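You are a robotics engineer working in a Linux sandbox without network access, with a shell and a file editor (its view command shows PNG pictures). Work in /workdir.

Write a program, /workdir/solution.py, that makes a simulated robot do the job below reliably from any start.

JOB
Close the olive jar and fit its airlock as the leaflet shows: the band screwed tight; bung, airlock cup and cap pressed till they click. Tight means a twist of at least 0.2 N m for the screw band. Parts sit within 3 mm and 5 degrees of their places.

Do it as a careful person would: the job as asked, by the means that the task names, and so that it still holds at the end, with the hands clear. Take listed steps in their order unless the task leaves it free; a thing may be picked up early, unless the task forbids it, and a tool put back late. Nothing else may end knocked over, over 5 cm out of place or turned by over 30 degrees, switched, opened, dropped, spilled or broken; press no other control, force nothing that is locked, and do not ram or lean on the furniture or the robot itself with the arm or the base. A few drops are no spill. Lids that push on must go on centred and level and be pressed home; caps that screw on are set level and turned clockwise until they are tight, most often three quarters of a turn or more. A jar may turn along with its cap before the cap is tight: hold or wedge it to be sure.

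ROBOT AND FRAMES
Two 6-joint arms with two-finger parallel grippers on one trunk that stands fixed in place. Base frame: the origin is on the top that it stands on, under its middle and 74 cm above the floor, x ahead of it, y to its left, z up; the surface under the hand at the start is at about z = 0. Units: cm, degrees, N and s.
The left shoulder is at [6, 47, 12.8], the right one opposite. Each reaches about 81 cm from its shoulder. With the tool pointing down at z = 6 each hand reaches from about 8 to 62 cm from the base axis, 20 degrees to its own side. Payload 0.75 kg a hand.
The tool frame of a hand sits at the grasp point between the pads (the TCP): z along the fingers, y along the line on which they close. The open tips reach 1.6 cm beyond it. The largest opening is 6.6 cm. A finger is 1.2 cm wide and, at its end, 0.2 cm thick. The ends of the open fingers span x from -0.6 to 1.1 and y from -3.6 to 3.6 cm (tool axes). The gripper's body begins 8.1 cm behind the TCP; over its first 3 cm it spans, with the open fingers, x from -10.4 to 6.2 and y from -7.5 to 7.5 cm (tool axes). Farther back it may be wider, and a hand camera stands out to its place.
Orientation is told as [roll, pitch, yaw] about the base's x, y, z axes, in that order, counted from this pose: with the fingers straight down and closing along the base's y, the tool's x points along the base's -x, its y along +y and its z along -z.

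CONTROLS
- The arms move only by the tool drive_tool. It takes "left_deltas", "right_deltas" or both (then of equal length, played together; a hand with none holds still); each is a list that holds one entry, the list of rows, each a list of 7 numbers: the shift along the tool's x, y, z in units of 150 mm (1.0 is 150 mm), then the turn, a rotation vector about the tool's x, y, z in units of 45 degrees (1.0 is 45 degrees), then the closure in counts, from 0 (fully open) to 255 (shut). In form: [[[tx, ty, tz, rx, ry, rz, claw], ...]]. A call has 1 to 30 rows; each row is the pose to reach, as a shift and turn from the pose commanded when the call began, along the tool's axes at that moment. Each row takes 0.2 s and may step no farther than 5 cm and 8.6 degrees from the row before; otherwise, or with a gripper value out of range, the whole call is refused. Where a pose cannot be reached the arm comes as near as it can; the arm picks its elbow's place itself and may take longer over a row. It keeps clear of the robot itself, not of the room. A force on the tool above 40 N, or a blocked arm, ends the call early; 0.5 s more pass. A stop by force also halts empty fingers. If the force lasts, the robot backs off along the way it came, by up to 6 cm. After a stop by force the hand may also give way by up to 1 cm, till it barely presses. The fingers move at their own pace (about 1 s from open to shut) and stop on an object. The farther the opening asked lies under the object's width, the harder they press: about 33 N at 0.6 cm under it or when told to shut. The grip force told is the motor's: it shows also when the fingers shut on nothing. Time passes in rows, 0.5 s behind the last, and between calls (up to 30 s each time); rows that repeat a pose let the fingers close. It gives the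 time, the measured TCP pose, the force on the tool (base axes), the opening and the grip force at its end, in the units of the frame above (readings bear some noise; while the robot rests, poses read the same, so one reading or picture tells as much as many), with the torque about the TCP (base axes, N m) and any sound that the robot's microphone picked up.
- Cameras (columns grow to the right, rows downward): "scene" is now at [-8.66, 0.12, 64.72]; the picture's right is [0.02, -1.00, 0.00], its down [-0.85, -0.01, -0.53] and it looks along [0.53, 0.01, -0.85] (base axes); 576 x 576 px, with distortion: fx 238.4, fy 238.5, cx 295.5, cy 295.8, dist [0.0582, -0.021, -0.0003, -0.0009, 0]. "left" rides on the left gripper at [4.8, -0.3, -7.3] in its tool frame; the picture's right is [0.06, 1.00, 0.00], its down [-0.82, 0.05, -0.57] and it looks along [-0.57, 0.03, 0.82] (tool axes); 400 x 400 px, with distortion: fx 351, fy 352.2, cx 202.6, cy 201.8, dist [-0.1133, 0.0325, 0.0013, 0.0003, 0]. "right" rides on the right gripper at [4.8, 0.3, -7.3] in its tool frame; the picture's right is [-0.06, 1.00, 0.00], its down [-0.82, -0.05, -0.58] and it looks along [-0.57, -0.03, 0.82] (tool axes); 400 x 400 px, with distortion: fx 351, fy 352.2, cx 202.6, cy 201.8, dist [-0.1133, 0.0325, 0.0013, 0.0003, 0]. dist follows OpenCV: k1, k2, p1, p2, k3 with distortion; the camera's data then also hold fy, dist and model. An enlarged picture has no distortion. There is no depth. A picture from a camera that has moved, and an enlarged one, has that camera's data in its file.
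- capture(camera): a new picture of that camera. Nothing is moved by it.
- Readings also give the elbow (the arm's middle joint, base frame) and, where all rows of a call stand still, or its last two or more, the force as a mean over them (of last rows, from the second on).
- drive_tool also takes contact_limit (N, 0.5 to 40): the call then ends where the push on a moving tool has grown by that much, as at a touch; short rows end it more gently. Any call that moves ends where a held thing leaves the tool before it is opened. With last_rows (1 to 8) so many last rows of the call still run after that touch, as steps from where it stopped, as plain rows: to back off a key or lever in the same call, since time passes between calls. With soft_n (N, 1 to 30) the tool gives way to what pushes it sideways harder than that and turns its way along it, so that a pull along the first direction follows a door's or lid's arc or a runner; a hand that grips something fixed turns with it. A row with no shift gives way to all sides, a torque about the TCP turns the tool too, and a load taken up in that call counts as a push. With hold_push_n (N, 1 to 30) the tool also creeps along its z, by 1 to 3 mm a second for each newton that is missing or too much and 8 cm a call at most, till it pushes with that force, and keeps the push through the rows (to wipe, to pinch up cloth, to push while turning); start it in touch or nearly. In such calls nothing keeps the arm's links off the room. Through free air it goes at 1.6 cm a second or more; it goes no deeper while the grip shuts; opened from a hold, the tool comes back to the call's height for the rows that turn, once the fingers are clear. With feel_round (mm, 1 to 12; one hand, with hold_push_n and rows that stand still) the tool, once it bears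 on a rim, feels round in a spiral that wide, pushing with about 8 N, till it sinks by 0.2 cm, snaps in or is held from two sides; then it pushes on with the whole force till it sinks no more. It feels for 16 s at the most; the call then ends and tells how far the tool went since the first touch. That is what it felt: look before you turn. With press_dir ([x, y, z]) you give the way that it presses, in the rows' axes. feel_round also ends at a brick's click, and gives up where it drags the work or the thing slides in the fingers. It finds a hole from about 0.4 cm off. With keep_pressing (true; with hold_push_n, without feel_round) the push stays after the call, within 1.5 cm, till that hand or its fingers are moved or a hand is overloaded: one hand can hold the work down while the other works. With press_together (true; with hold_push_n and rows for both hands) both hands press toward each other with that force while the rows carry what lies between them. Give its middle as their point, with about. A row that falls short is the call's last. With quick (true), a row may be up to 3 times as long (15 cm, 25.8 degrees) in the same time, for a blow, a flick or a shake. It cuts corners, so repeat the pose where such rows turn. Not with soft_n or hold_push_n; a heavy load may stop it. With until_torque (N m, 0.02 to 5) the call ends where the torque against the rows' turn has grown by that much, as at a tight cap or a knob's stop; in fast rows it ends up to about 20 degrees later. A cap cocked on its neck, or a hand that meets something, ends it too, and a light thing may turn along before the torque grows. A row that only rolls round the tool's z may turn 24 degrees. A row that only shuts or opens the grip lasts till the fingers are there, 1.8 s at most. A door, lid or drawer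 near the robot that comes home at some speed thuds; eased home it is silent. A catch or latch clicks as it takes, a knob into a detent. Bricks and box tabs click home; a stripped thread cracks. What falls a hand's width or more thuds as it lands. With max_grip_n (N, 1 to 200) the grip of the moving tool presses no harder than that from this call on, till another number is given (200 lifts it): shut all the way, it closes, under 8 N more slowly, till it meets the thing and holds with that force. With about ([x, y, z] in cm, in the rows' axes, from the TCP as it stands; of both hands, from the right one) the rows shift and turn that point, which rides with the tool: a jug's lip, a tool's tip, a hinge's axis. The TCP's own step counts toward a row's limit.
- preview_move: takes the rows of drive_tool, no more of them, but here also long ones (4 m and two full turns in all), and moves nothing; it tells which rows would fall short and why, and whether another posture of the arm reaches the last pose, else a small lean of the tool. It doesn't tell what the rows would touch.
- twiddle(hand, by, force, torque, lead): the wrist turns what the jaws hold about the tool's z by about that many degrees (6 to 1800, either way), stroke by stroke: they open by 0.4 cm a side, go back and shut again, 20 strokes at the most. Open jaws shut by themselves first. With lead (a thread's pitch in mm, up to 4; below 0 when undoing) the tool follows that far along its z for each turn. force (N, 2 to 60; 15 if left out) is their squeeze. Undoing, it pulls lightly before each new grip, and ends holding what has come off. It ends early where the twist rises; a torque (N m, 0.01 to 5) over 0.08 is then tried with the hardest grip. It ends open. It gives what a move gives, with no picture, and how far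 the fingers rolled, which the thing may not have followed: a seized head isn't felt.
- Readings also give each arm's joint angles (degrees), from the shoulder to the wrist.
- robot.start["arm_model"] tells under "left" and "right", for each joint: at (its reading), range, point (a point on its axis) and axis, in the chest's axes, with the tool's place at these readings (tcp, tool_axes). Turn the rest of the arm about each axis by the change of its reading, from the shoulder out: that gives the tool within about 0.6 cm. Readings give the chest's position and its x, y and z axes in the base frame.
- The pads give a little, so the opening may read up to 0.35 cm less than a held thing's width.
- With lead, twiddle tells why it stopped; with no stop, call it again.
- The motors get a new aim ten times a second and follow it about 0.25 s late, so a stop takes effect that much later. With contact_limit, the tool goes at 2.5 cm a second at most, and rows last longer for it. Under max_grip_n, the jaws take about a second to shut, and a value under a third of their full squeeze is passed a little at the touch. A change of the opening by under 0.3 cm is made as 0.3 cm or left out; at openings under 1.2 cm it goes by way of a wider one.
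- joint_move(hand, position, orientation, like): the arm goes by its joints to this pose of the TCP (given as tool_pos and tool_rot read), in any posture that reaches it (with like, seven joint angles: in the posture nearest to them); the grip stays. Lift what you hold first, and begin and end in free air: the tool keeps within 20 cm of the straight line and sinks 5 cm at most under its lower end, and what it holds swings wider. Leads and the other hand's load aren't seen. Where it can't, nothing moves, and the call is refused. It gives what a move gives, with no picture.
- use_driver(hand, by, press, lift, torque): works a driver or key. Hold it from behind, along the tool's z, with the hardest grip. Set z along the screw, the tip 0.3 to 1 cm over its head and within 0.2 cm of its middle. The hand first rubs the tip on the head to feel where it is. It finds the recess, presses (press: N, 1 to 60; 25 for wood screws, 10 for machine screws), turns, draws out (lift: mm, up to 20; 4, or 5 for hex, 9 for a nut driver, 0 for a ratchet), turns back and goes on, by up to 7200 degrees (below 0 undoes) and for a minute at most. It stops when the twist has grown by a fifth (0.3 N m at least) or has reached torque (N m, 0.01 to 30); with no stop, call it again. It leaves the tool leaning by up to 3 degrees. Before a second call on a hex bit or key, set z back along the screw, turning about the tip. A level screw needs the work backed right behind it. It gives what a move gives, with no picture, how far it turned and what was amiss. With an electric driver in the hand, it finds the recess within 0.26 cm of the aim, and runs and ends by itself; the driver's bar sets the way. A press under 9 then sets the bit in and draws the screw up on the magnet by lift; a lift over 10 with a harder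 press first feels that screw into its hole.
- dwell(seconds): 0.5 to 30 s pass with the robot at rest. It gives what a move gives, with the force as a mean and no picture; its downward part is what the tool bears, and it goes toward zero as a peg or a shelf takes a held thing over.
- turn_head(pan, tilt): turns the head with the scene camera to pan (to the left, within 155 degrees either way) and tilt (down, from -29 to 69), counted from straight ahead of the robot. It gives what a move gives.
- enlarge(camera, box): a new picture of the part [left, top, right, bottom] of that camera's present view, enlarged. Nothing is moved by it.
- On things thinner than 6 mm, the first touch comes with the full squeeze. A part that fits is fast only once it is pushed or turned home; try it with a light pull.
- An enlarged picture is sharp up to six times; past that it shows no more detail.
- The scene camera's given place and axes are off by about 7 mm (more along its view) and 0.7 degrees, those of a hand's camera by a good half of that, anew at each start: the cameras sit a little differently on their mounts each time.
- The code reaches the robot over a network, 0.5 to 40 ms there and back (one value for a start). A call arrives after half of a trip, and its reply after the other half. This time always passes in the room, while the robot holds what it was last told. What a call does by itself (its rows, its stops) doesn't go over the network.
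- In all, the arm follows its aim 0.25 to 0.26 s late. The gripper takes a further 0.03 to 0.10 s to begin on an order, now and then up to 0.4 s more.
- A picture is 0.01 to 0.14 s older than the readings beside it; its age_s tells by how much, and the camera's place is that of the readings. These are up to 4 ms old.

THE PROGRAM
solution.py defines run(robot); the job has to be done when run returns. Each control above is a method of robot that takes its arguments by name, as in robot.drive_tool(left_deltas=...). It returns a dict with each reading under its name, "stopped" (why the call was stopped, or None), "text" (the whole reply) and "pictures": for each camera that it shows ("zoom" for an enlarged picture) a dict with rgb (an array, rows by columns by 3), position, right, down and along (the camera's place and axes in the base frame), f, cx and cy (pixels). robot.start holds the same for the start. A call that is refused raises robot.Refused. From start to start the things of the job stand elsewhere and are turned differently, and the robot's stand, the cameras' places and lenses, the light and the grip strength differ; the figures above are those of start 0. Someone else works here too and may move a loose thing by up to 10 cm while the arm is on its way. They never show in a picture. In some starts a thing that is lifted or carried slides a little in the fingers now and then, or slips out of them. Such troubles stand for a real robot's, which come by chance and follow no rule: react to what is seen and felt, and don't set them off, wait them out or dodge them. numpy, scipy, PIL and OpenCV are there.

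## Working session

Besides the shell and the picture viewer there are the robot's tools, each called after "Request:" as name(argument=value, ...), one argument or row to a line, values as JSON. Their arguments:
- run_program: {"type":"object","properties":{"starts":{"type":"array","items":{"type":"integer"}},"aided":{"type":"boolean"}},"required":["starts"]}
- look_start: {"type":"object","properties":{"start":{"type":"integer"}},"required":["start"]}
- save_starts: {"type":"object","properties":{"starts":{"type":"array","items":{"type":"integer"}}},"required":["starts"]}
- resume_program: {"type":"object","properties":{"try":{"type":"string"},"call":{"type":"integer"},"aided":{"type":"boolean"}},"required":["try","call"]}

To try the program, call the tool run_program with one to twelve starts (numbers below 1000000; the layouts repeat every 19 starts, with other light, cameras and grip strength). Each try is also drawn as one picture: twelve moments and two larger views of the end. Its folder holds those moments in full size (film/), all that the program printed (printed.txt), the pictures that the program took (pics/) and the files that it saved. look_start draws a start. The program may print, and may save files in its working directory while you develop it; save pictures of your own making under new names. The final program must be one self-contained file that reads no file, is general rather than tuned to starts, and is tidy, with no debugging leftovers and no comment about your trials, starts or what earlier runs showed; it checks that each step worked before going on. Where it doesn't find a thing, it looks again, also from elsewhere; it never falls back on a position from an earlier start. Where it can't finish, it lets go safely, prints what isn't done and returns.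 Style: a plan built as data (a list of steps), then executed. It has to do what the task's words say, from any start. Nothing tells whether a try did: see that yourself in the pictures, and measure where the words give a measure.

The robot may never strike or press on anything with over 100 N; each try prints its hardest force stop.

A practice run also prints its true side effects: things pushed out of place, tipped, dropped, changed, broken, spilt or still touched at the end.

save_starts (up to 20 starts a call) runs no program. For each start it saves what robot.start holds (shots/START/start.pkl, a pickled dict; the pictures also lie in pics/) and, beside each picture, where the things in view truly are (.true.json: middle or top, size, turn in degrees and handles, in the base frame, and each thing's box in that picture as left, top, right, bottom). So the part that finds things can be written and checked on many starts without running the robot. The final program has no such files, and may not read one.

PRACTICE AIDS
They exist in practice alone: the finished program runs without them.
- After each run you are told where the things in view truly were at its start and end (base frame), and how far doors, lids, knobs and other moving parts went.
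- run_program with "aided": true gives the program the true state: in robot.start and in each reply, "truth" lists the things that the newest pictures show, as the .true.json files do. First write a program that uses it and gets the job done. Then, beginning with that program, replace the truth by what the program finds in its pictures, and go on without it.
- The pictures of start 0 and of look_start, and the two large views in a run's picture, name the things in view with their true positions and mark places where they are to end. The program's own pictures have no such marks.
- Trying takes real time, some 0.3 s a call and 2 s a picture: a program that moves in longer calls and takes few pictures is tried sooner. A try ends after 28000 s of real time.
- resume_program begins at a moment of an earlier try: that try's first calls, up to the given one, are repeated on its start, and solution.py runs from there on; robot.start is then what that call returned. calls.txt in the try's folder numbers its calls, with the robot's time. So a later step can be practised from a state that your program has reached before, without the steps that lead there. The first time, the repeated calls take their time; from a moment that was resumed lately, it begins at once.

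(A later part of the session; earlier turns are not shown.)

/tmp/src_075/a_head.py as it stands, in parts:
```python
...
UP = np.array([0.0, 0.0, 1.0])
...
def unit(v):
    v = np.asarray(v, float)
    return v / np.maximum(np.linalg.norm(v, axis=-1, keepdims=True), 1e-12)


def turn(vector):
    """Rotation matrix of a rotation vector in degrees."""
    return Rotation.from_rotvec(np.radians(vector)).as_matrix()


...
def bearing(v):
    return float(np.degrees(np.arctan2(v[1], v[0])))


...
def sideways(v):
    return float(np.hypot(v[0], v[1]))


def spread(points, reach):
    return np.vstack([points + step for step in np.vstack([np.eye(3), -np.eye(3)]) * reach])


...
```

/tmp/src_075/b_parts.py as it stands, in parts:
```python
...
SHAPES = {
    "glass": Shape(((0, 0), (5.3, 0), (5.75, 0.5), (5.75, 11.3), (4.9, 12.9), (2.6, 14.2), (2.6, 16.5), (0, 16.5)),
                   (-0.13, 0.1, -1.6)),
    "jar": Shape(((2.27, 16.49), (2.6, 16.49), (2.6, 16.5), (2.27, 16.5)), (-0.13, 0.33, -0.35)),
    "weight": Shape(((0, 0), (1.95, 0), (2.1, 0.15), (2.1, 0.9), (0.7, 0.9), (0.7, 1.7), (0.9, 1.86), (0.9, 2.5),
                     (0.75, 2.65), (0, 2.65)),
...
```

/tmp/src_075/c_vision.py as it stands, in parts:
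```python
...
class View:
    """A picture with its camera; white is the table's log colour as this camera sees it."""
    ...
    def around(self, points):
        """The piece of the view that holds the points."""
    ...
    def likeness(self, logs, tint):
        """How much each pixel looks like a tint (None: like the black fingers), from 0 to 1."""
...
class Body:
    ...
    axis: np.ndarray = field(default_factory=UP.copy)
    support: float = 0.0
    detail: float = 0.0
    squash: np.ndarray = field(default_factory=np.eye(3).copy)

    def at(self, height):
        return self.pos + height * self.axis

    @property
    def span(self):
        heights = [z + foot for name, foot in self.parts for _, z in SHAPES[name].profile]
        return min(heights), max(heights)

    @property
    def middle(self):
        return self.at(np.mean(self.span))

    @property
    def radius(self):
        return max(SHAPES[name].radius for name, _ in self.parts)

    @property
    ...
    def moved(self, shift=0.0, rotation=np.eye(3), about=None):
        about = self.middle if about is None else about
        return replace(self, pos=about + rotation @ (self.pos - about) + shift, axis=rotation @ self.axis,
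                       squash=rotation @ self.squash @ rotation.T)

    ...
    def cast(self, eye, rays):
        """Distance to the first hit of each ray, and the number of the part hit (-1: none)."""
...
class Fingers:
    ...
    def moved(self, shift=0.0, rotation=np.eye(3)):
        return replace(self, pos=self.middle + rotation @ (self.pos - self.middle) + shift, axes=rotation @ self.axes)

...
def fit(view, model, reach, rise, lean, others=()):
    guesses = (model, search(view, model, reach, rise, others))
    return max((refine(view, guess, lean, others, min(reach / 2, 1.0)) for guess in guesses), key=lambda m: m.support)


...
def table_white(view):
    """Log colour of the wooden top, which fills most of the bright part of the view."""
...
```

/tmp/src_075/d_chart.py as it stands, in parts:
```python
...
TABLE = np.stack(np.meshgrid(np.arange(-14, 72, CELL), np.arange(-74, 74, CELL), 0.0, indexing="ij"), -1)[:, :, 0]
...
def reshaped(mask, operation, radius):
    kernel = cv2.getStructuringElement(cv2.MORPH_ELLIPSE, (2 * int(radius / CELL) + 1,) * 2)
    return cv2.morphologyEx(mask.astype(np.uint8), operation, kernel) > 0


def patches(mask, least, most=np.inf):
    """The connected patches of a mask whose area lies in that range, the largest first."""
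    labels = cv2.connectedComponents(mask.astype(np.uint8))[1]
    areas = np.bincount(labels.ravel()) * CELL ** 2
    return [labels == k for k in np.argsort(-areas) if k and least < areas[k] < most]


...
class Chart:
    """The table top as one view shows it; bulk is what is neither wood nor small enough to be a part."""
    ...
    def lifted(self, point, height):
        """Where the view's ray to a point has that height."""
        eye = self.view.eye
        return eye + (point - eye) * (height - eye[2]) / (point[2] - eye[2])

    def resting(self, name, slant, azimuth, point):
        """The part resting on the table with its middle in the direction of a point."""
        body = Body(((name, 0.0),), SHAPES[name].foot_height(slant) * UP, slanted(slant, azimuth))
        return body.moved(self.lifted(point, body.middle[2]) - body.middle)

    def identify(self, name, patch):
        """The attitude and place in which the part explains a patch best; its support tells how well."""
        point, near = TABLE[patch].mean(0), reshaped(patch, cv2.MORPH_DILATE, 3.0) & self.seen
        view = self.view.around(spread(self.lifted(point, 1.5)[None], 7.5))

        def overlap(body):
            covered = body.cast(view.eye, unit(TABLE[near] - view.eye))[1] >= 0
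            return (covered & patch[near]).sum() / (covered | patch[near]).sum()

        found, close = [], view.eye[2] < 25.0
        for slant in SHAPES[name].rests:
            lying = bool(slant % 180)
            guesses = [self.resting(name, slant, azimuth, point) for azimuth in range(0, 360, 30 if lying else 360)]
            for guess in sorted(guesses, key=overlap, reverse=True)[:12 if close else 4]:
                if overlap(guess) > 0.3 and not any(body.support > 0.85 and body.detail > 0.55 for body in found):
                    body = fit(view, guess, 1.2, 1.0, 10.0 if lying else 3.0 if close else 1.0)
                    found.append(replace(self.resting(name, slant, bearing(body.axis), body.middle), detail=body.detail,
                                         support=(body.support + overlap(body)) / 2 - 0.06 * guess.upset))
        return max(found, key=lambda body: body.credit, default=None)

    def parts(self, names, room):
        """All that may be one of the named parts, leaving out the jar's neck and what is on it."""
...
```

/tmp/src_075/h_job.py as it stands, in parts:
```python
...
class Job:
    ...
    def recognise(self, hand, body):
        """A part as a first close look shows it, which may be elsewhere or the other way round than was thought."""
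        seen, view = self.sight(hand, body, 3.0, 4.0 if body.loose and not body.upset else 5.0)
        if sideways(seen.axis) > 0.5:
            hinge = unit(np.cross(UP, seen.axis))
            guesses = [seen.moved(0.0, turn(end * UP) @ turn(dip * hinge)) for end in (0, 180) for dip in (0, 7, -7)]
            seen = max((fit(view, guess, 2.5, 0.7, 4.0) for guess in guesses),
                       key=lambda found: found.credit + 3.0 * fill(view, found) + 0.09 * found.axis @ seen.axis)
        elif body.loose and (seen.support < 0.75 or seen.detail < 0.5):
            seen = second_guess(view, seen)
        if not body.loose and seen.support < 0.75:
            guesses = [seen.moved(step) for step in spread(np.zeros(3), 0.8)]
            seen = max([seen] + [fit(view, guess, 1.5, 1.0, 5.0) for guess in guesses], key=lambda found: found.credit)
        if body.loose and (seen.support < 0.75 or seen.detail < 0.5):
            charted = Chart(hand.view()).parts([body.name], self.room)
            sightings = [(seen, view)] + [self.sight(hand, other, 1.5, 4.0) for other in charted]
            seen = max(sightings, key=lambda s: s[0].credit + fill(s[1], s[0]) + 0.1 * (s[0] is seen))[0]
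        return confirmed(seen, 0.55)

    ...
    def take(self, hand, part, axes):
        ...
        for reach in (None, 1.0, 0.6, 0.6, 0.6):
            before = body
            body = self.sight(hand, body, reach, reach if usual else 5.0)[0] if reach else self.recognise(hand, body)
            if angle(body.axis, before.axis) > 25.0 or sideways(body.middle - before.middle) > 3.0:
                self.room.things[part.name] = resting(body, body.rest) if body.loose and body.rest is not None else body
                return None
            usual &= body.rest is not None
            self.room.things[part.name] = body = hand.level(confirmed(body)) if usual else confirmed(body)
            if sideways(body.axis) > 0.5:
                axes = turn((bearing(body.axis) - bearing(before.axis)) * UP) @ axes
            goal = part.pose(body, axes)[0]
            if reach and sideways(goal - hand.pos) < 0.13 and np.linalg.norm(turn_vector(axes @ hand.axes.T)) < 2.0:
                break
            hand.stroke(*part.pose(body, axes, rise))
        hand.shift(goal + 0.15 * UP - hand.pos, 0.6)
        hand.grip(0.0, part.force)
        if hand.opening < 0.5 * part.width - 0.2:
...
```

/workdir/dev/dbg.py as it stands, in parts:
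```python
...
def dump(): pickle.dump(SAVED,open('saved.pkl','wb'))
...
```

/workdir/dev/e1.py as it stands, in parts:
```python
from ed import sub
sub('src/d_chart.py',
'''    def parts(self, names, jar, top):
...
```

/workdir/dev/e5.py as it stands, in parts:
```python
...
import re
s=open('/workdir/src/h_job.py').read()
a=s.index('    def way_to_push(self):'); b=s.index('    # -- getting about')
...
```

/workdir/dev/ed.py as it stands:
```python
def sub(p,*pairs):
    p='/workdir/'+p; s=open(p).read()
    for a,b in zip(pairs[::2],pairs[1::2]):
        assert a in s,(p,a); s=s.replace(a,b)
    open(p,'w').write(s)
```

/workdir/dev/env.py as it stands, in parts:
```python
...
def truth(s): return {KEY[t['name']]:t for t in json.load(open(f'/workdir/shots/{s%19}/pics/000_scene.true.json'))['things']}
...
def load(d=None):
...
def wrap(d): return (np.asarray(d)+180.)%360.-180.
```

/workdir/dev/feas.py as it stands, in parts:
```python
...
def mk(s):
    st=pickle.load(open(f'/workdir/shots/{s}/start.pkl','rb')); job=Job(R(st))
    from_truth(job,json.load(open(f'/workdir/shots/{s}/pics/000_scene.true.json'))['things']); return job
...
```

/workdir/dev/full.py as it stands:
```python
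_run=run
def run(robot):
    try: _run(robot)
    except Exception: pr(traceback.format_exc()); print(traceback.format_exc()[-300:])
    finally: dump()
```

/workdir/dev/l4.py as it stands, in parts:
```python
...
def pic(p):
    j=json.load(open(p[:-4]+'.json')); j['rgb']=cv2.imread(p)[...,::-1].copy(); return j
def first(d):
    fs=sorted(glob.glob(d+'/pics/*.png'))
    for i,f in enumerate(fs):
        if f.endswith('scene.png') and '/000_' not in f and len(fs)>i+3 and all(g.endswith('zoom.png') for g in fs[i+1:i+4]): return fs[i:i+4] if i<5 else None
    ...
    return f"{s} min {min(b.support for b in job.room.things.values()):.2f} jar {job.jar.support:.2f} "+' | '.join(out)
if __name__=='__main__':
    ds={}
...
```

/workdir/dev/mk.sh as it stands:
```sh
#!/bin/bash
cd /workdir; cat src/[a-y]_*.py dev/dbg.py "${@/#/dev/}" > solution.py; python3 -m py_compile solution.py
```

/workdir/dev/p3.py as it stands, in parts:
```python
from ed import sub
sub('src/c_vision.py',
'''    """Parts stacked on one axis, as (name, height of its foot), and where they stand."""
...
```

```bash
cd /workdir && cat > /tmp/e.py <<'E'
from ed import sub
sub('src/d_chart.py',
'''        found, close = [], view.eye[2] < 25.0
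        for slant in SHAPES[name].rests:
            lying = bool(slant % 180)
''','''        found, close = [], view.eye[2] < 25.0
        for slant in SHAPES[name].rests:
            lying = bool(slant % 180)
''')
E
cat > dev/l8.py <<'E'
"""all fits of the cup on the first surveys of stored runs"""
from l4 import *
def one(d):
    s=int(d.split('start')[-1]); fs=first(d)
    if not fs: return None
    T=truth(s)['cup']
    whole=View(pic(fs[0])); whole.white=table_white(whole); res=[]
    for f in fs[1:]:
        ch=Chart(View(pic(f),whole.white))
        like=reshaped((ch.view.likeness(ch.logs,SHAPES['cup'].tint)>0.5)&~ch.bulk,cv2.MORPH_CLOSE,0.5)
        for patch in patches(like,3.0,60.0)[:3]:
            point,near=TABLE[patch].mean(0),reshaped(patch,cv2.MORPH_DILATE,3.0)&ch.seen
            if sideways(point-T['centre'])>5: continue
            view=ch.view.around(spread(ch.lifted(point,1.5)[None],7.5))
            def overlap(body):
                covered=body.cast(view.eye,unit(TABLE[near]-view.eye))[1]>=0
                return (covered&patch[near]).sum()/(covered|patch[near]).sum()
            gs=sorted([ch.resting('cup',90,az,point) for az in range(0,360,30)],key=overlap,reverse=True)[:4]
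            r=[]
            for g in gs+[ch.resting('cup',180,0,point)]:
                b=fit(view,g,1.2,1.0,10.0 if g.slant<100 else 1.0)
                r.append((g.slant,float(wrap(bearing(b.axis)-T['yaw']+90)),b.support,overlap(b),b.detail))
            res.append(r)
    return s,res
if __name__=='__main__':
    ds={}
    for d in sorted(glob.glob('/workdir/runs/0[4-9]*')): ds[d.split('start')[-1]]=d
    with Pool(2) as p: R=[r for r in p.imap(one,ds.values()) if r]
    pickle.dump(R,open('/tmp/cupfits.pkl','wb'))
    for w in (0.6,0.4,0.3,0.2,0.1,0.0):
        bad=[]; n=0
        for s,res in R:
            for r in res:
                b=max(r,key=lambda x:(x[2]+x[3])/2+w*x[4]-0.06*(x[0]>100)); 
                if (b[2]+b[3])/2>0.68:
                    n+=1
                    if abs(b[1])>20 or b[0]>100: bad.append((s,round(b[0]),round(b[1])))
        print(w,n,bad)
E
cd dev && time python3 l8.py
```

```text
0.6 241 [(1, 90, 176), (5, 90, 172), (8, 90, 173), (8, 90, 174), (9, 90, 173), (47, 90, 175), (52, 90, 175), (65, 90, 173), (89, 90, 174), (160, 90, 175), (85, 90, 175), (85, 90, 175), (100, 90, 172), (103, 90, 174), (105, 90, 175), (109, 90, 178), (113, 90, 175), (313, 90, 175), (314, 90, 175), (323, 90, 174), (323, 90, 175)]
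0.4 242 [(1, 90, 176), (5, 90, 172), (8, 90, 173), (8, 90, 174), (47, 90, 175), (89, 90, 174), (160, 90, 175), (85, 90, 175), (85, 90, 175), (100, 90, 172), (103, 90, 174), (109, 90, 178), (113, 90, 175), (313, 90, 175), (323, 90, 174), (323, 90, 175)]
0.3 243 [(1, 90, 176), (5, 90, 172), (8, 90, 173), (8, 90, 174), (47, 90, 175), (89, 90, 174), (160, 90, 175), (85, 90, 175), (100, 90, 172), (103, 90, 174), (109, 90, 178), (113, 90, 175), (323, 90, 174), (323, 90, 175)]
0.2 243 [(1, 90, 176), (5, 90, 172), (8, 90, 173), (8, 90, 174), (47, 90, 175), (89, 90, 174), (160, 90, 175), (85, 90, 175), (100, 90, 172), (103, 90, 174), (113, 90, 175), (323, 90, 174), (323, 90, 175)]
0.1 243 [(1, 90, 176), (8, 90, 173), (8, 90, 174), (19, 90, 176), (47, 90, 175), (57, 90, 176), (160, 90, 175), (85, 90, 175), (100, 90, 172), (103, 90, 174), (113, 90, 175), (323, 90, 174), (323, 90, 175)]
0.0 243 [(1, 90, 176), (8, 90, 173), (8, 90, 174), (19, 90, 176), (47, 90, 175), (57, 90, 176), (160, 90, 175), (85, 90, 175), (100, 90, 172), (103, 90, 174), (113, 90, 175), (323, 90, 174), (323, 90, 175)]
real	2m36.370s
user	4m54.310s
sys	0m3.795s
```

```bash
cd /workdir && python3 - <<'E'
import pickle
R=pickle.load(open('/tmp/cupfits.pkl','rb'))
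for s,res in R:
    for r in res:
        b=max(r,key=lambda x:(x[2]+x[3])/2+0.2*x[4]-0.06*(x[0]>100))
        if abs(b[1])>20 and (b[2]+b[3])/2>0.68: print(s,s%19,[tuple(round(float(v),2) for v in x[1:]) for x in r[:4]])
E
```

```text
1 1 [(162.76, 0.38, 0.54, 0.2), (125.23, 0.29, 0.37, 0.43), (175.78, 0.81, 0.55, 0.46), (91.34, 0.52, 0.49, 0.49)]
5 5 [(0.23, 0.48, 0.81, 0.42), (172.33, 0.73, 0.82, 0.76), (-5.76, 0.71, 0.87, 0.59), (-177.01, 0.23, 0.6, 0.15)]
8 8 [(-5.14, 0.65, 0.92, 0.57), (7.76, 0.66, 0.83, 0.56), (173.2, 0.76, 0.82, 0.74), (-165.49, 0.45, 0.64, 0.25)]
8 8 [(-19.7, 0.69, 0.84, 0.29), (173.61, 0.77, 0.81, 0.72), (10.12, 0.65, 0.8, 0.65), (-165.99, 0.46, 0.63, 0.3)]
47 9 [(-3.97, 0.77, 0.88, 0.82), (175.5, 0.87, 0.83, 0.96), (-3.34, 0.62, 0.8, 0.73), (-160.25, 0.43, 0.61, 0.22)]
89 13 [(173.68, 0.78, 0.84, 0.76), (-5.09, 0.87, 0.91, 0.34), (-161.57, 0.33, 0.59, 0.37), (17.58, 0.35, 0.58, 0.33)]
160 8 [(-4.27, 0.7, 0.88, 0.57), (175.2, 0.85, 0.84, 0.78), (1.28, 0.78, 0.91, 0.68), (-168.8, 0.41, 0.59, 0.29)]
85 9 [(-6.23, 0.8, 0.84, 0.79), (174.67, 0.91, 0.8, 0.96), (6.49, 0.5, 0.77, 0.5), (-165.74, 0.24, 0.59, 0.12)]
100 5 [(-9.47, 0.45, 0.81, 0.66), (172.1, 0.77, 0.82, 0.73), (-1.34, 0.37, 0.79, 0.6), (-169.1, 0.23, 0.53, 0.11)]
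103 8 [(-16.43, 0.62, 0.78, 0.34), (173.87, 0.75, 0.81, 0.8), (1.75, 0.65, 0.77, 0.72), (-169.29, 0.54, 0.56, 0.41)]
113 18 [(174.81, 0.83, 0.81, 0.88), (-8.97, 0.66, 0.86, 0.7), (-169.16, 0.5, 0.74, 0.52), (10.79, 0.51, 0.77, 0.32)]
323 0 [(2.63, 0.62, 0.84, 0.43), (176.18, 0.52, 0.84, 0.76), (-10.75, 0.59, 0.88, 0.54), (174.27, 0.8, 0.89, 0.8)]
323 0 [(177.23, 0.57, 0.83, 0.7), (-11.96, 0.51, 0.86, 0.7), (5.8, 0.61, 0.81, 0.45), (174.62, 0.82, 0.89, 0.77)]
```

```bash
cd /workdir && cat > /tmp/e.py <<'E'
from ed import sub
sub('src/d_chart.py',
'''        found, close = [], view.eye[2] < 25.0
        for slant in SHAPES[name].rests:
            lying = bool(slant % 180)
            guesses = [self.resting(name, slant, azimuth, point) for azimuth in range(0, 360, 30 if lying else 360)]
            for guess in sorted(guesses, key=overlap, reverse=True)[:12 if close else 4]:
                if overlap(guess) > 0.3 and not any(body.support > 0.85 and body.detail > 0.55 for body in found):
                    body = fit(view, guess, 1.2, 1.0, 10.0 if lying else 3.0 if close else 1.0)
                    found.append(replace(self.resting(name, slant, bearing(body.axis), body.middle), detail=body.detail,
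                                         support=(body.support + overlap(body)) / 2 - 0.06 * guess.upset))
        return max(found, key=lambda body: body.credit, default=None)
''','''        def fitted(guess, reach):
            body = fit(view, guess, reach, 1.0, 10.0 if guess.lying else 3.0 if close else 1.0)
            return replace(self.resting(name, guess.slant, bearing(body.axis), body.middle), detail=body.detail,
                           support=(body.support + overlap(body)) / 2 - 0.06 * guess.upset)

        found, close = [], view.eye[2] < 25.0
        for slant in SHAPES[name].rests:
            guesses = [self.resting(name, slant, a, point) for a in range(0, 360, 30 if slant % 180 else 360)]
            for guess in sorted(guesses, key=overlap, reverse=True)[:12 if close else 4]:
                if overlap(guess) > 0.3 and not any(body.support > 0.85 and body.detail > 0.55 for body in found):
                    found.append(fitted(guess, 1.2))
        best = max(found, key=lambda body: body.credit, default=None)
        if best and best.lying and best.support > 0.6:
            ends = [fitted(best.moved(0.0, turn(end * UP)), 2.2) for end in (0, 180)]
            best = max([best] + ends, key=lambda body: body.support + 0.15 * body.detail)
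        return best
''')
sub('src/c_vision.py','''    @property
    def upset(self):''','''    @property
    def lying(self):
        return sideways(self.axis) > 0.5

    @property
    def upset(self):''')
s=open('/workdir/src/h_job.py').read()
s=s.replace('if sideways(seen.axis) > 0.5:','if seen.lying:').replace('if sideways(body.axis) > 0.5:','if body.lying:')
open('/workdir/src/h_job.py','w').write(s)
E
PYTHONPATH=dev python3 /tmp/e.py; grep -n "lying" src/*.py
cat > dev/l9.py <<'E'
"""the cup as charted on the first surveys of stored runs"""
from l4 import *
def one(d):
    s=int(d.split('start')[-1]); fs=first(d)
    if not fs: return None
    T=truth(s)['cup']; job=mk(s%19); job.room.stack_top=16.5
    whole=View(pic(fs[0])); whole.white=table_white(whole)
    c=[b for f in fs[1:] for b in Chart(View(pic(f),whole.white)).parts(['cup'],job.room) if sideways(b.middle-T['centre'])<5]
    return s,[(round(b.slant),round(float(wrap(bearing(b.axis)-T['yaw']+90))),round(sideways(b.middle-T['centre']),1),round(b.support,2)) for b in sorted(c,key=lambda b:-b.support)]
if __name__=='__main__':
    ds={}
    for d in sorted(glob.glob('/workdir/runs/0[4-9]*')): ds[d.split('start')[-1]]=d
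    with Pool(2) as p: R=[r for r in p.imap(one,ds.values()) if r]
    print(len(R),sum(len(r) for s,r in R), np.mean([r[0][3] for s,r in R if r]))
    for s,r in R:
        if not r or any(abs(x[1])>12 or x[0]!=90 for x in r): print(s,r)
E
cd dev && time python3 l9.py
```

```text
src/c_vision.py:152:    def lying(self):
src/d_chart.py:63:            body = fit(view, guess, reach, 1.0, 10.0 if guess.lying else 3.0 if close else 1.0)
src/d_chart.py:74:        if best and best.lying and best.support > 0.6:
src/h_job.py:274:        if seen.lying:
src/h_job.py:368:            if body.lying:
135 247 0.914962962962963
160 [(90, -4, 2.3, np.float64(0.86)), (90, 175, 3.0, np.float64(0.85))]
85 [(90, -5, 1.1, np.float64(0.91)), (90, 175, 0.8, np.float64(0.86))]
real	6m43.305s
user	13m0.389s
sys	0m7.204s
```

```bash
cd /workdir && dev/mk.sh full.py
```

```text
(no output)
```

Request:
run_program(
  starts=[312,314],
  aided=true,
)

```text
start 312: the program ran to its end; ended at 952 s after 493 calls; force stops 0; side effects: none; picture: runs/076_start312/film.png
truly, at the start (base frame, cm): olive jar middle [27.6, -8.0, 8.3], turned -98.0 degrees; stoneware weight middle [12.9, 2.6, 1.3], turned 97.0 degrees; rubber seal middle [38.6, 0.1, 0.4], turned -93.0 degrees; lid with a hole middle [14.3, 29.9, 1.1], turned -12.0 degrees; airlock float middle [26.2, -34.2, 1.7], turned 27.0 degrees; screw band middle [38.4, 15.5, 0.9], turned 5.0 degrees; rubber bung middle [37.5, -32.8, 1.3], turned 27.0 degrees; airlock cup middle [45.3, -8.3, 1.8], turned 167.0 degrees; airlock cap middle [18.8, -21.5, 0.6], turned -34.0 degrees; airlock holder middle [35.5, -21.0, 1.1], turned -90.0 degrees
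truly, at the end (base frame, cm): olive jar middle [27.4, -8.2, 8.3], turned -99.0 degrees; lid with a hole middle [27.4, -8.1, 17.2], turned -152.0 degrees; screw band middle [27.4, -8.2, 16.2], turned -69.0 degrees; rubber bung middle [27.4, -8.1, 18.4], turned 52.0 degrees; airlock cup middle [27.4, -8.1, 21.4], turned 127.0 degrees; airlock cap middle [27.4, -8.1, 24.6], turned -64.0 degrees; airlock holder middle [35.5, -21.0, 1.1], turned -90.0 degrees
done

start 314: the program ran to its end; ended at 787 s after 428 calls; force stops 0; side effects: none; picture: runs/076_start314/film.png
truly, at the start (base frame, cm): olive jar middle [19.6, -4.5, 8.3], turned -38.0 degrees; stoneware weight middle [31.6, 6.3, 1.3], turned 93.0 degrees; rubber seal middle [37.8, -15.8, 0.4], turned 16.0 degrees; lid with a hole middle [7.3, -17.9, 1.1], turned 111.0 degrees; airlock float middle [32.7, -35.2, 1.7], turned 37.0 degrees; screw band middle [20.3, 24.1, 0.9], turned -84.0 degrees; rubber bung middle [13.8, -28.1, 1.3], turned -131.0 degrees; airlock cup middle [1.9, -32.0, 1.8], turned -53.0 degrees; airlock cap middle [24.1, -30.6, 0.6], turned 20.0 degrees; airlock holder middle [25.5, -21.0, 1.1], turned -90.0 degrees; leaflet middle [53.0, 23.1, 13.3], turned -83.0 degrees
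truly, at the end (base frame, cm): olive jar middle [19.4, -4.5, 8.3], turned -41.0 degrees; lid with a hole middle [19.3, -4.4, 17.2], turned 94.0 degrees; screw band middle [19.4, -4.5, 16.2], turned -78.0 degrees; rubber bung middle [19.3, -4.4, 18.4], turned -130.0 degrees; airlock cup middle [19.3, -4.4, 21.4], turned -134.0 degrees; airlock cap middle [19.3, -4.4, 24.6], turned 54.0 degrees; airlock holder middle [25.5, -21.0, 1.1], turned -90.0 degrees; leaflet middle [53.0, 23.1, 13.3], turned -83.0 degrees
done
```

```bash
cd /workdir && awk '/ put band/,/ put bung/' runs/076_start312/log.txt | cut -c1-230 | head -130
```

```text
[137 251] put band
[137 251] relay
[137 251] take left band
[139 268]   fit#61 band moved [-0.13 -1.13 -0.09] turn [-0.08  0.67  0.  ] at [38.6  14.96 -0.09] sup 0.89 fill 0.84 
[141 271]   fit#62 band moved [0.03 0.04 0.05] turn [0.12 0.   0.  ] at [38.74 15.01 -0.03] sup 0.90 fill 0.89 
[143 273]   fit#63 band moved [-0.01 -0.    0.01] turn [-0.06  0.03 -0.  ] at [38.73 15.   -0.03] sup 0.93 fill 0.88 
[145 276]   fit#64 band moved [ 0.   -0.    0.02] turn [ 0.04 -0.03 -0.  ] at [38.74 15.   -0.01] sup 0.91 fill 0.89 
[149 280]   fit#65 band moved [-0.03  0.   -0.01] turn [0.05 0.07 0.  ] at [38.32 15.21  2.69] sup 0.94 fill 0.85 
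[149 280] set_down left band
[152 288] STOP stopped in row 8 (left hand): the force on the tool changed by as much as was asked; the commanded pose now lies on the row's line, as far along as the tool got
[154 290] take right band
[158 308]   fit#66 band moved [-0.45  0.72 -0.35] turn [-1.4   1.12  0.  ] at [20.3  12.79 -0.35] sup 0.98 fill 0.81 
[160 310]   fit#67 band moved [-0.07 -0.13 -0.05] turn [ 1.12 -1.34  0.  ] at [20.43 12.91 -0.35] sup 0.99 fill 0.81 
[162 313]   fit#68 band moved [-0.06  0.04  0.03] turn [ 0.15 -0.18 -0.  ] at [20.28 12.87 -0.32] sup 0.99 fill 0.85 
[166 318]   fit#69 band moved [ 0.1  -0.03  0.01] turn [ 0.06  0.   -0.  ] at [20.23 12.27  1.9 ] sup 0.92 fill 0.79 
[166 318] approach right band
[169 329]    TRUE band [-1.5 -0.8 24.6] tilt 9 yaw 133.0
[169 329]   fit#70 band moved [ 0.08 -0.03 -0.12] turn [ 1.52 -1.99 -0.17] at [26.93 -8.   23.18] sup 0.87 fill 0.73 
[169 329]   fit#71 seal+lid moved [-0.12  0.2  -0.58] turn [ 0.81  1.03 -0.  ] at [27.71 -6.84 -0.62] sup 0.95 fill 0.99 rel [-1.21 -0.82  0.01]
[169 329] align right band
[172 334]    TRUE band [-0.3  0.2 19.4] tilt 1 yaw 132.0
[172 334]   fit#72 band moved [-0.    0.01  0.02] turn [-0.12 -0.04 -0.  ] at [28.01 -7.16 17.89] sup 0.86 fill 0.76 
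[172 334]   fit#73 seal+lid moved [-0.06 -0.11 -0.07] turn [ 0.03  0.39 -0.  ] at [28.   -7.32 -0.68] sup 0.98 fill 0.99 rel [-0.11  0.16  0.  ]
[178 344]    TRUE band [-0.1  0.1 18.2] tilt 0 yaw 132.0
[178 344]   fit#74 band moved [ 0.01  0.01 -0.02] turn [ 0.02  0.2  -0.  ] at [28.18 -7.36 16.61] sup 0.91 fill 0.77 
[178 344]   fit#75 seal+lid moved [ 0.01 -0.06 -0.02] turn [ 0.   -0.02 -0.  ] at [28.17 -7.38 -0.7 ] sup 0.98 fill 0.94 rel [0.02 0.02 0.  ]
[179 346] bear 1.39 0.0 went [ 0.02  0.11 -0.69] F [8.1, 9.9, 20.1]
[180 346]    TRUE lid [-0.2  0.  17.2] tilt 0; band [-0.1  0.2 17.5] tilt 1 yaw 132.0
[180 346]   fit#76 band moved [-0.01 -0.02  0.1 ] turn [-1.19  0.25 -0.  ] at [28.19 -7.28 16.02] sup 0.88 fill 0.77 rel [ 0.01  0.21 -0.  ]
[180 346]   fit#77 seal+lid moved [ 0.   -0.03  0.03] turn [ 0.38 -0.24  0.  ] at [28.23 -7.31 -0.68] sup 0.94 fill 0.90 rel [0.03 0.13 0.  ]
[180 346] GAUGE band held [0.02 0.12 1.42] slant 1.5 sup 0.88 w 5.71
[182 358] STOP stopped in row 2 (right hand): it sank and bears again, or is held from two sides; the commanded pose is now the measured one
[182 358] TEXT the right tool went since the first touch: [0.07, -0.28, -0.72]
[182 358] FEEL 3.0 went [ 0.08 -0.3  -0.73]
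[183 358]    TRUE seal [ 0.   0.1 16.3] tilt 0; lid [ 0.   0.1 17.2] tilt 0; band [ 0.   0.  16.8] tilt 0 yaw 131.0
[183 358]   fit#78 band moved [ 0.02  0.02 -0.01] turn [ 1.47 -0.23 -0.01] at [28.29 -7.52 15.26] sup 0.92 fill 0.79 rel [-0.06  0.08 -0.  ]
[183 358]   fit#79 seal+lid moved [ 0.18 -0.02 -0.  ] turn [ 0.17 -0.27  0.  ] at [28.42 -7.35 -0.71] sup 0.98 fill 0.98 rel [-0.05 -0.12  0.  ]
[183 358] GAUGE band held [-0.06 -0.12  0.7 ] slant 0.5 sup 0.92 w 5.71
[185 361] in_place band
[185 361] come_over band
[187 363]    TRUE band [-0.1 -0.1 16.8] tilt 0 yaw 131.0
[187 363]   fit#80 band moved [ 0.06 -0.05  0.69] turn [ 0.53  0.12 -0.  ] at [28.21 -7.43 15.26] sup 0.93 fill 0.76 rel [-0.02 -0.11 -0.  ]
[187 363]   fit#81 seal+lid moved [ 0.11  0.1  -0.03] turn [ 0.19 -0.27  0.  ] at [28.35 -7.23 -0.74] sup 0.98 fill 0.98 rel [-0.06 -0.14  0.  ]
[187 363] GAUGE band free [-0.07 -0.14  0.72] slant 0.5 sup 0.93 w 6.6
[187 363] screw band
[189 368]   fit#82 band moved [-0.43  0.06  0.45] turn [-0.54 -0.46  0.  ] at [27.73 -7.34 15.67] sup 0.82 fill 0.61 
[193 373]   fit#83 band moved [0.08 0.03 0.02] turn [ 0.04  0.04 -0.  ] at [27.76 -7.25 15.7 ] sup 0.86 fill 0.73 
[194 376] bear 2.16 0.0 went [-0.09 -0.07 -2.38] F [0.4, -1.0, 1.6]
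[196 378] bear 0.00 10.0 went [ 0.   -0.01 -0.01] F [4.9, 3.8, 15.9]
[197 385] STROKE q6 52.3 p [28.16 -7.73 17.13] F [7.2, 0.1, 13.8] [0.33, -1.48, 1.37] M [0.18, 0.24, 0.05] w 5.75 26.9
[205 397]    TRUE weight [ 0.   0.  14.4] tilt 0; seal [ 0.1  0.1 16.3] tilt 0; lid [ 0.1  0.1 17.2] tilt 0; band [ 0.   0.  16.7] tilt 0 yaw 22.0; JAR [27.5, -8.0, 8.3, -98.0, 0]
[205 397]   fit#84 band moved [-0.02  0.03 -0.13] turn [ 0.09  0.02 -0.  ] at [27.73 -7.21 15.57] sup 0.85 fill 0.71 
[206 400] bear 2.13 0.0 went [-0.07  0.03 -2.02] F [2.0, 1.3, 2.4]
[208 403] bear 0.00 10.0 went [ 0.   -0.01 -0.03] F [5.1, 5.0, 21.2]
[209 409] STROKE q6 52.0 p [28.23 -7.74 17.16] F [5.0, -4.9, 7.0] [-0.49, -2.94, 2.49] M [0.75, 0.11, 0.04] w 5.71 25.9
[218 424]    TRUE band [ 0.   0.  16.6] tilt 0 yaw -69.0; JAR [27.5, -8.1, 8.3, -98.0, 0]
[218 424]   fit#85 band moved [-0.03 -0.02 -0.06] turn [-0.06 -0.08 -0.  ] at [27.7  -7.23 15.51] sup 0.83 fill 0.72 
[219 426] bear 2.30 0.0 went [ 0.02  0.12 -2.3 ] F [1.5, -0.7, 3.3]
[221 429] bear 0.00 10.0 went [ 0.01 -0.01 -0.02] F [3.9, 1.1, 16.2]
[222 436] STROKE q6 52.1 p [28.4  -7.74 17.04] F [9.9, 0.7, 12.6] [1.36, 1.19, 7.67] M [0.28, 0.1, 0.05] w 5.85 29.2
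[229 447]    TRUE band [ 0.   0.  16.5] tilt 0 yaw -168.0
[229 447]   fit#86 band moved [ 0.02 -0.02 -0.13] turn [-0.03 -0.03 -0.  ] at [27.72 -7.25 15.38] sup 0.88 fill 0.71 
[230 449] bear 2.35 0.0 went [-0.06  0.03 -2.23] F [1.0, 0.0, 3.4]
[232 452] bear 0.00 10.0 went [ 0.01 -0.01 -0.02] F [4.5, 3.1, 19.4]
[233 459] STROKE q6 52.4 p [28.25 -7.74 17.04] F [10.6, 6.5, 18.0] [1.02, 0.83, 6.05] M [-0.15, 0.26, 0.03] w 5.81 28.8
[240 470]    TRUE band [ 0.   0.  16.4] tilt 0 yaw 86.0
[240 470]   fit#87 band moved [-0.01 -0.   -0.11] turn [ 0.05 -0.    0.  ] at [27.71 -7.25 15.26] sup 0.89 fill 0.68 
[241 472] bear 2.55 0.0 went [ 0.01  0.09 -2.52] F [1.3, 1.3, 3.7]
[243 475] bear 0.00 10.0 went [ 0.01  0.02 -0.1 ] F [1.1, -0.9, 14.7]
[244 482] STROKE q6 52.0 p [28.49 -7.75 16.87] F [8.9, 0.9, 16.9] [1.13, 1.05, 7.32] M [0.44, 0.13, 0.12] w 5.71 28.7
[252 494]    TRUE weight [ 0.1  0.  14.4] tilt 0; band [ 0.   0.  16.3] tilt 0 yaw -12.0; JAR [27.4, -8.1, 8.3, -99.0, 0]
[252 494]   fit#88 band moved [-0.05 -0.05 -0.13] turn [-0.11  0.05 -0.  ] at [27.66 -7.31 15.14] sup 0.88 fill 0.70 
[253 497] bear 2.43 0.0 went [-0.01  0.04 -2.5 ] F [1.2, 0.9, 3.5]
[255 500] bear 0.00 10.0 went [ 0.01 -0.01 -0.02] F [6.2, 6.0, 18.8]
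[256 505] STOP stopped in row 19 (right hand): the torque grew by the amount asked; the commanded pose is now the measured one
[256 505] STROKE q6 13.7 p [28.12 -7.63 16.64] F [-0.8, -2.5, -1.7] [1.01, 0.27, 3.58] M [0.11, -0.09, -0.3] w 5.85 28.6
[263 514]    TRUE seal [ 0.   0.1 16.3] tilt 0; band [ 0.   0.  16.2] tilt 0 yaw -69.0; JAR [27.4, -8.2, 8.3, -99.0, 0]
[263 514]   fit#89 band moved [-0.04 -0.07 -0.04] turn [ 0.02 -0.01  0.  ] at [27.62 -7.38 15.1 ] sup 0.88 fill 0.70 
[265 516]   fit#90 band moved [-0.01  0.04 -0.01] turn [-0.03 -0.01 -0.  ] at [27.6  -7.34 15.08] sup 0.87 fill 0.72 
[266 518] bear 2.19 0.0 went [-0.02 -0.01 -2.04] F [1.3, 0.7, 3.4]
[268 521] bear 0.00 10.0 went [ 0.   -0.02 -0.04] F [6.3, 7.0, 21.7]
[269 523] STOP stopped in row 4 (right hand): the torque grew by the amount asked; the commanded pose is now the measured one
[269 523] STROKE q6 -38.8 p [27.75 -7.47 16.88] F [0.1, -1.3, -2.1] [-0.4, -0.7, 4.09] M [0.07, 0.05, -0.22] w 5.71 25.6
[272 526] put bung
```

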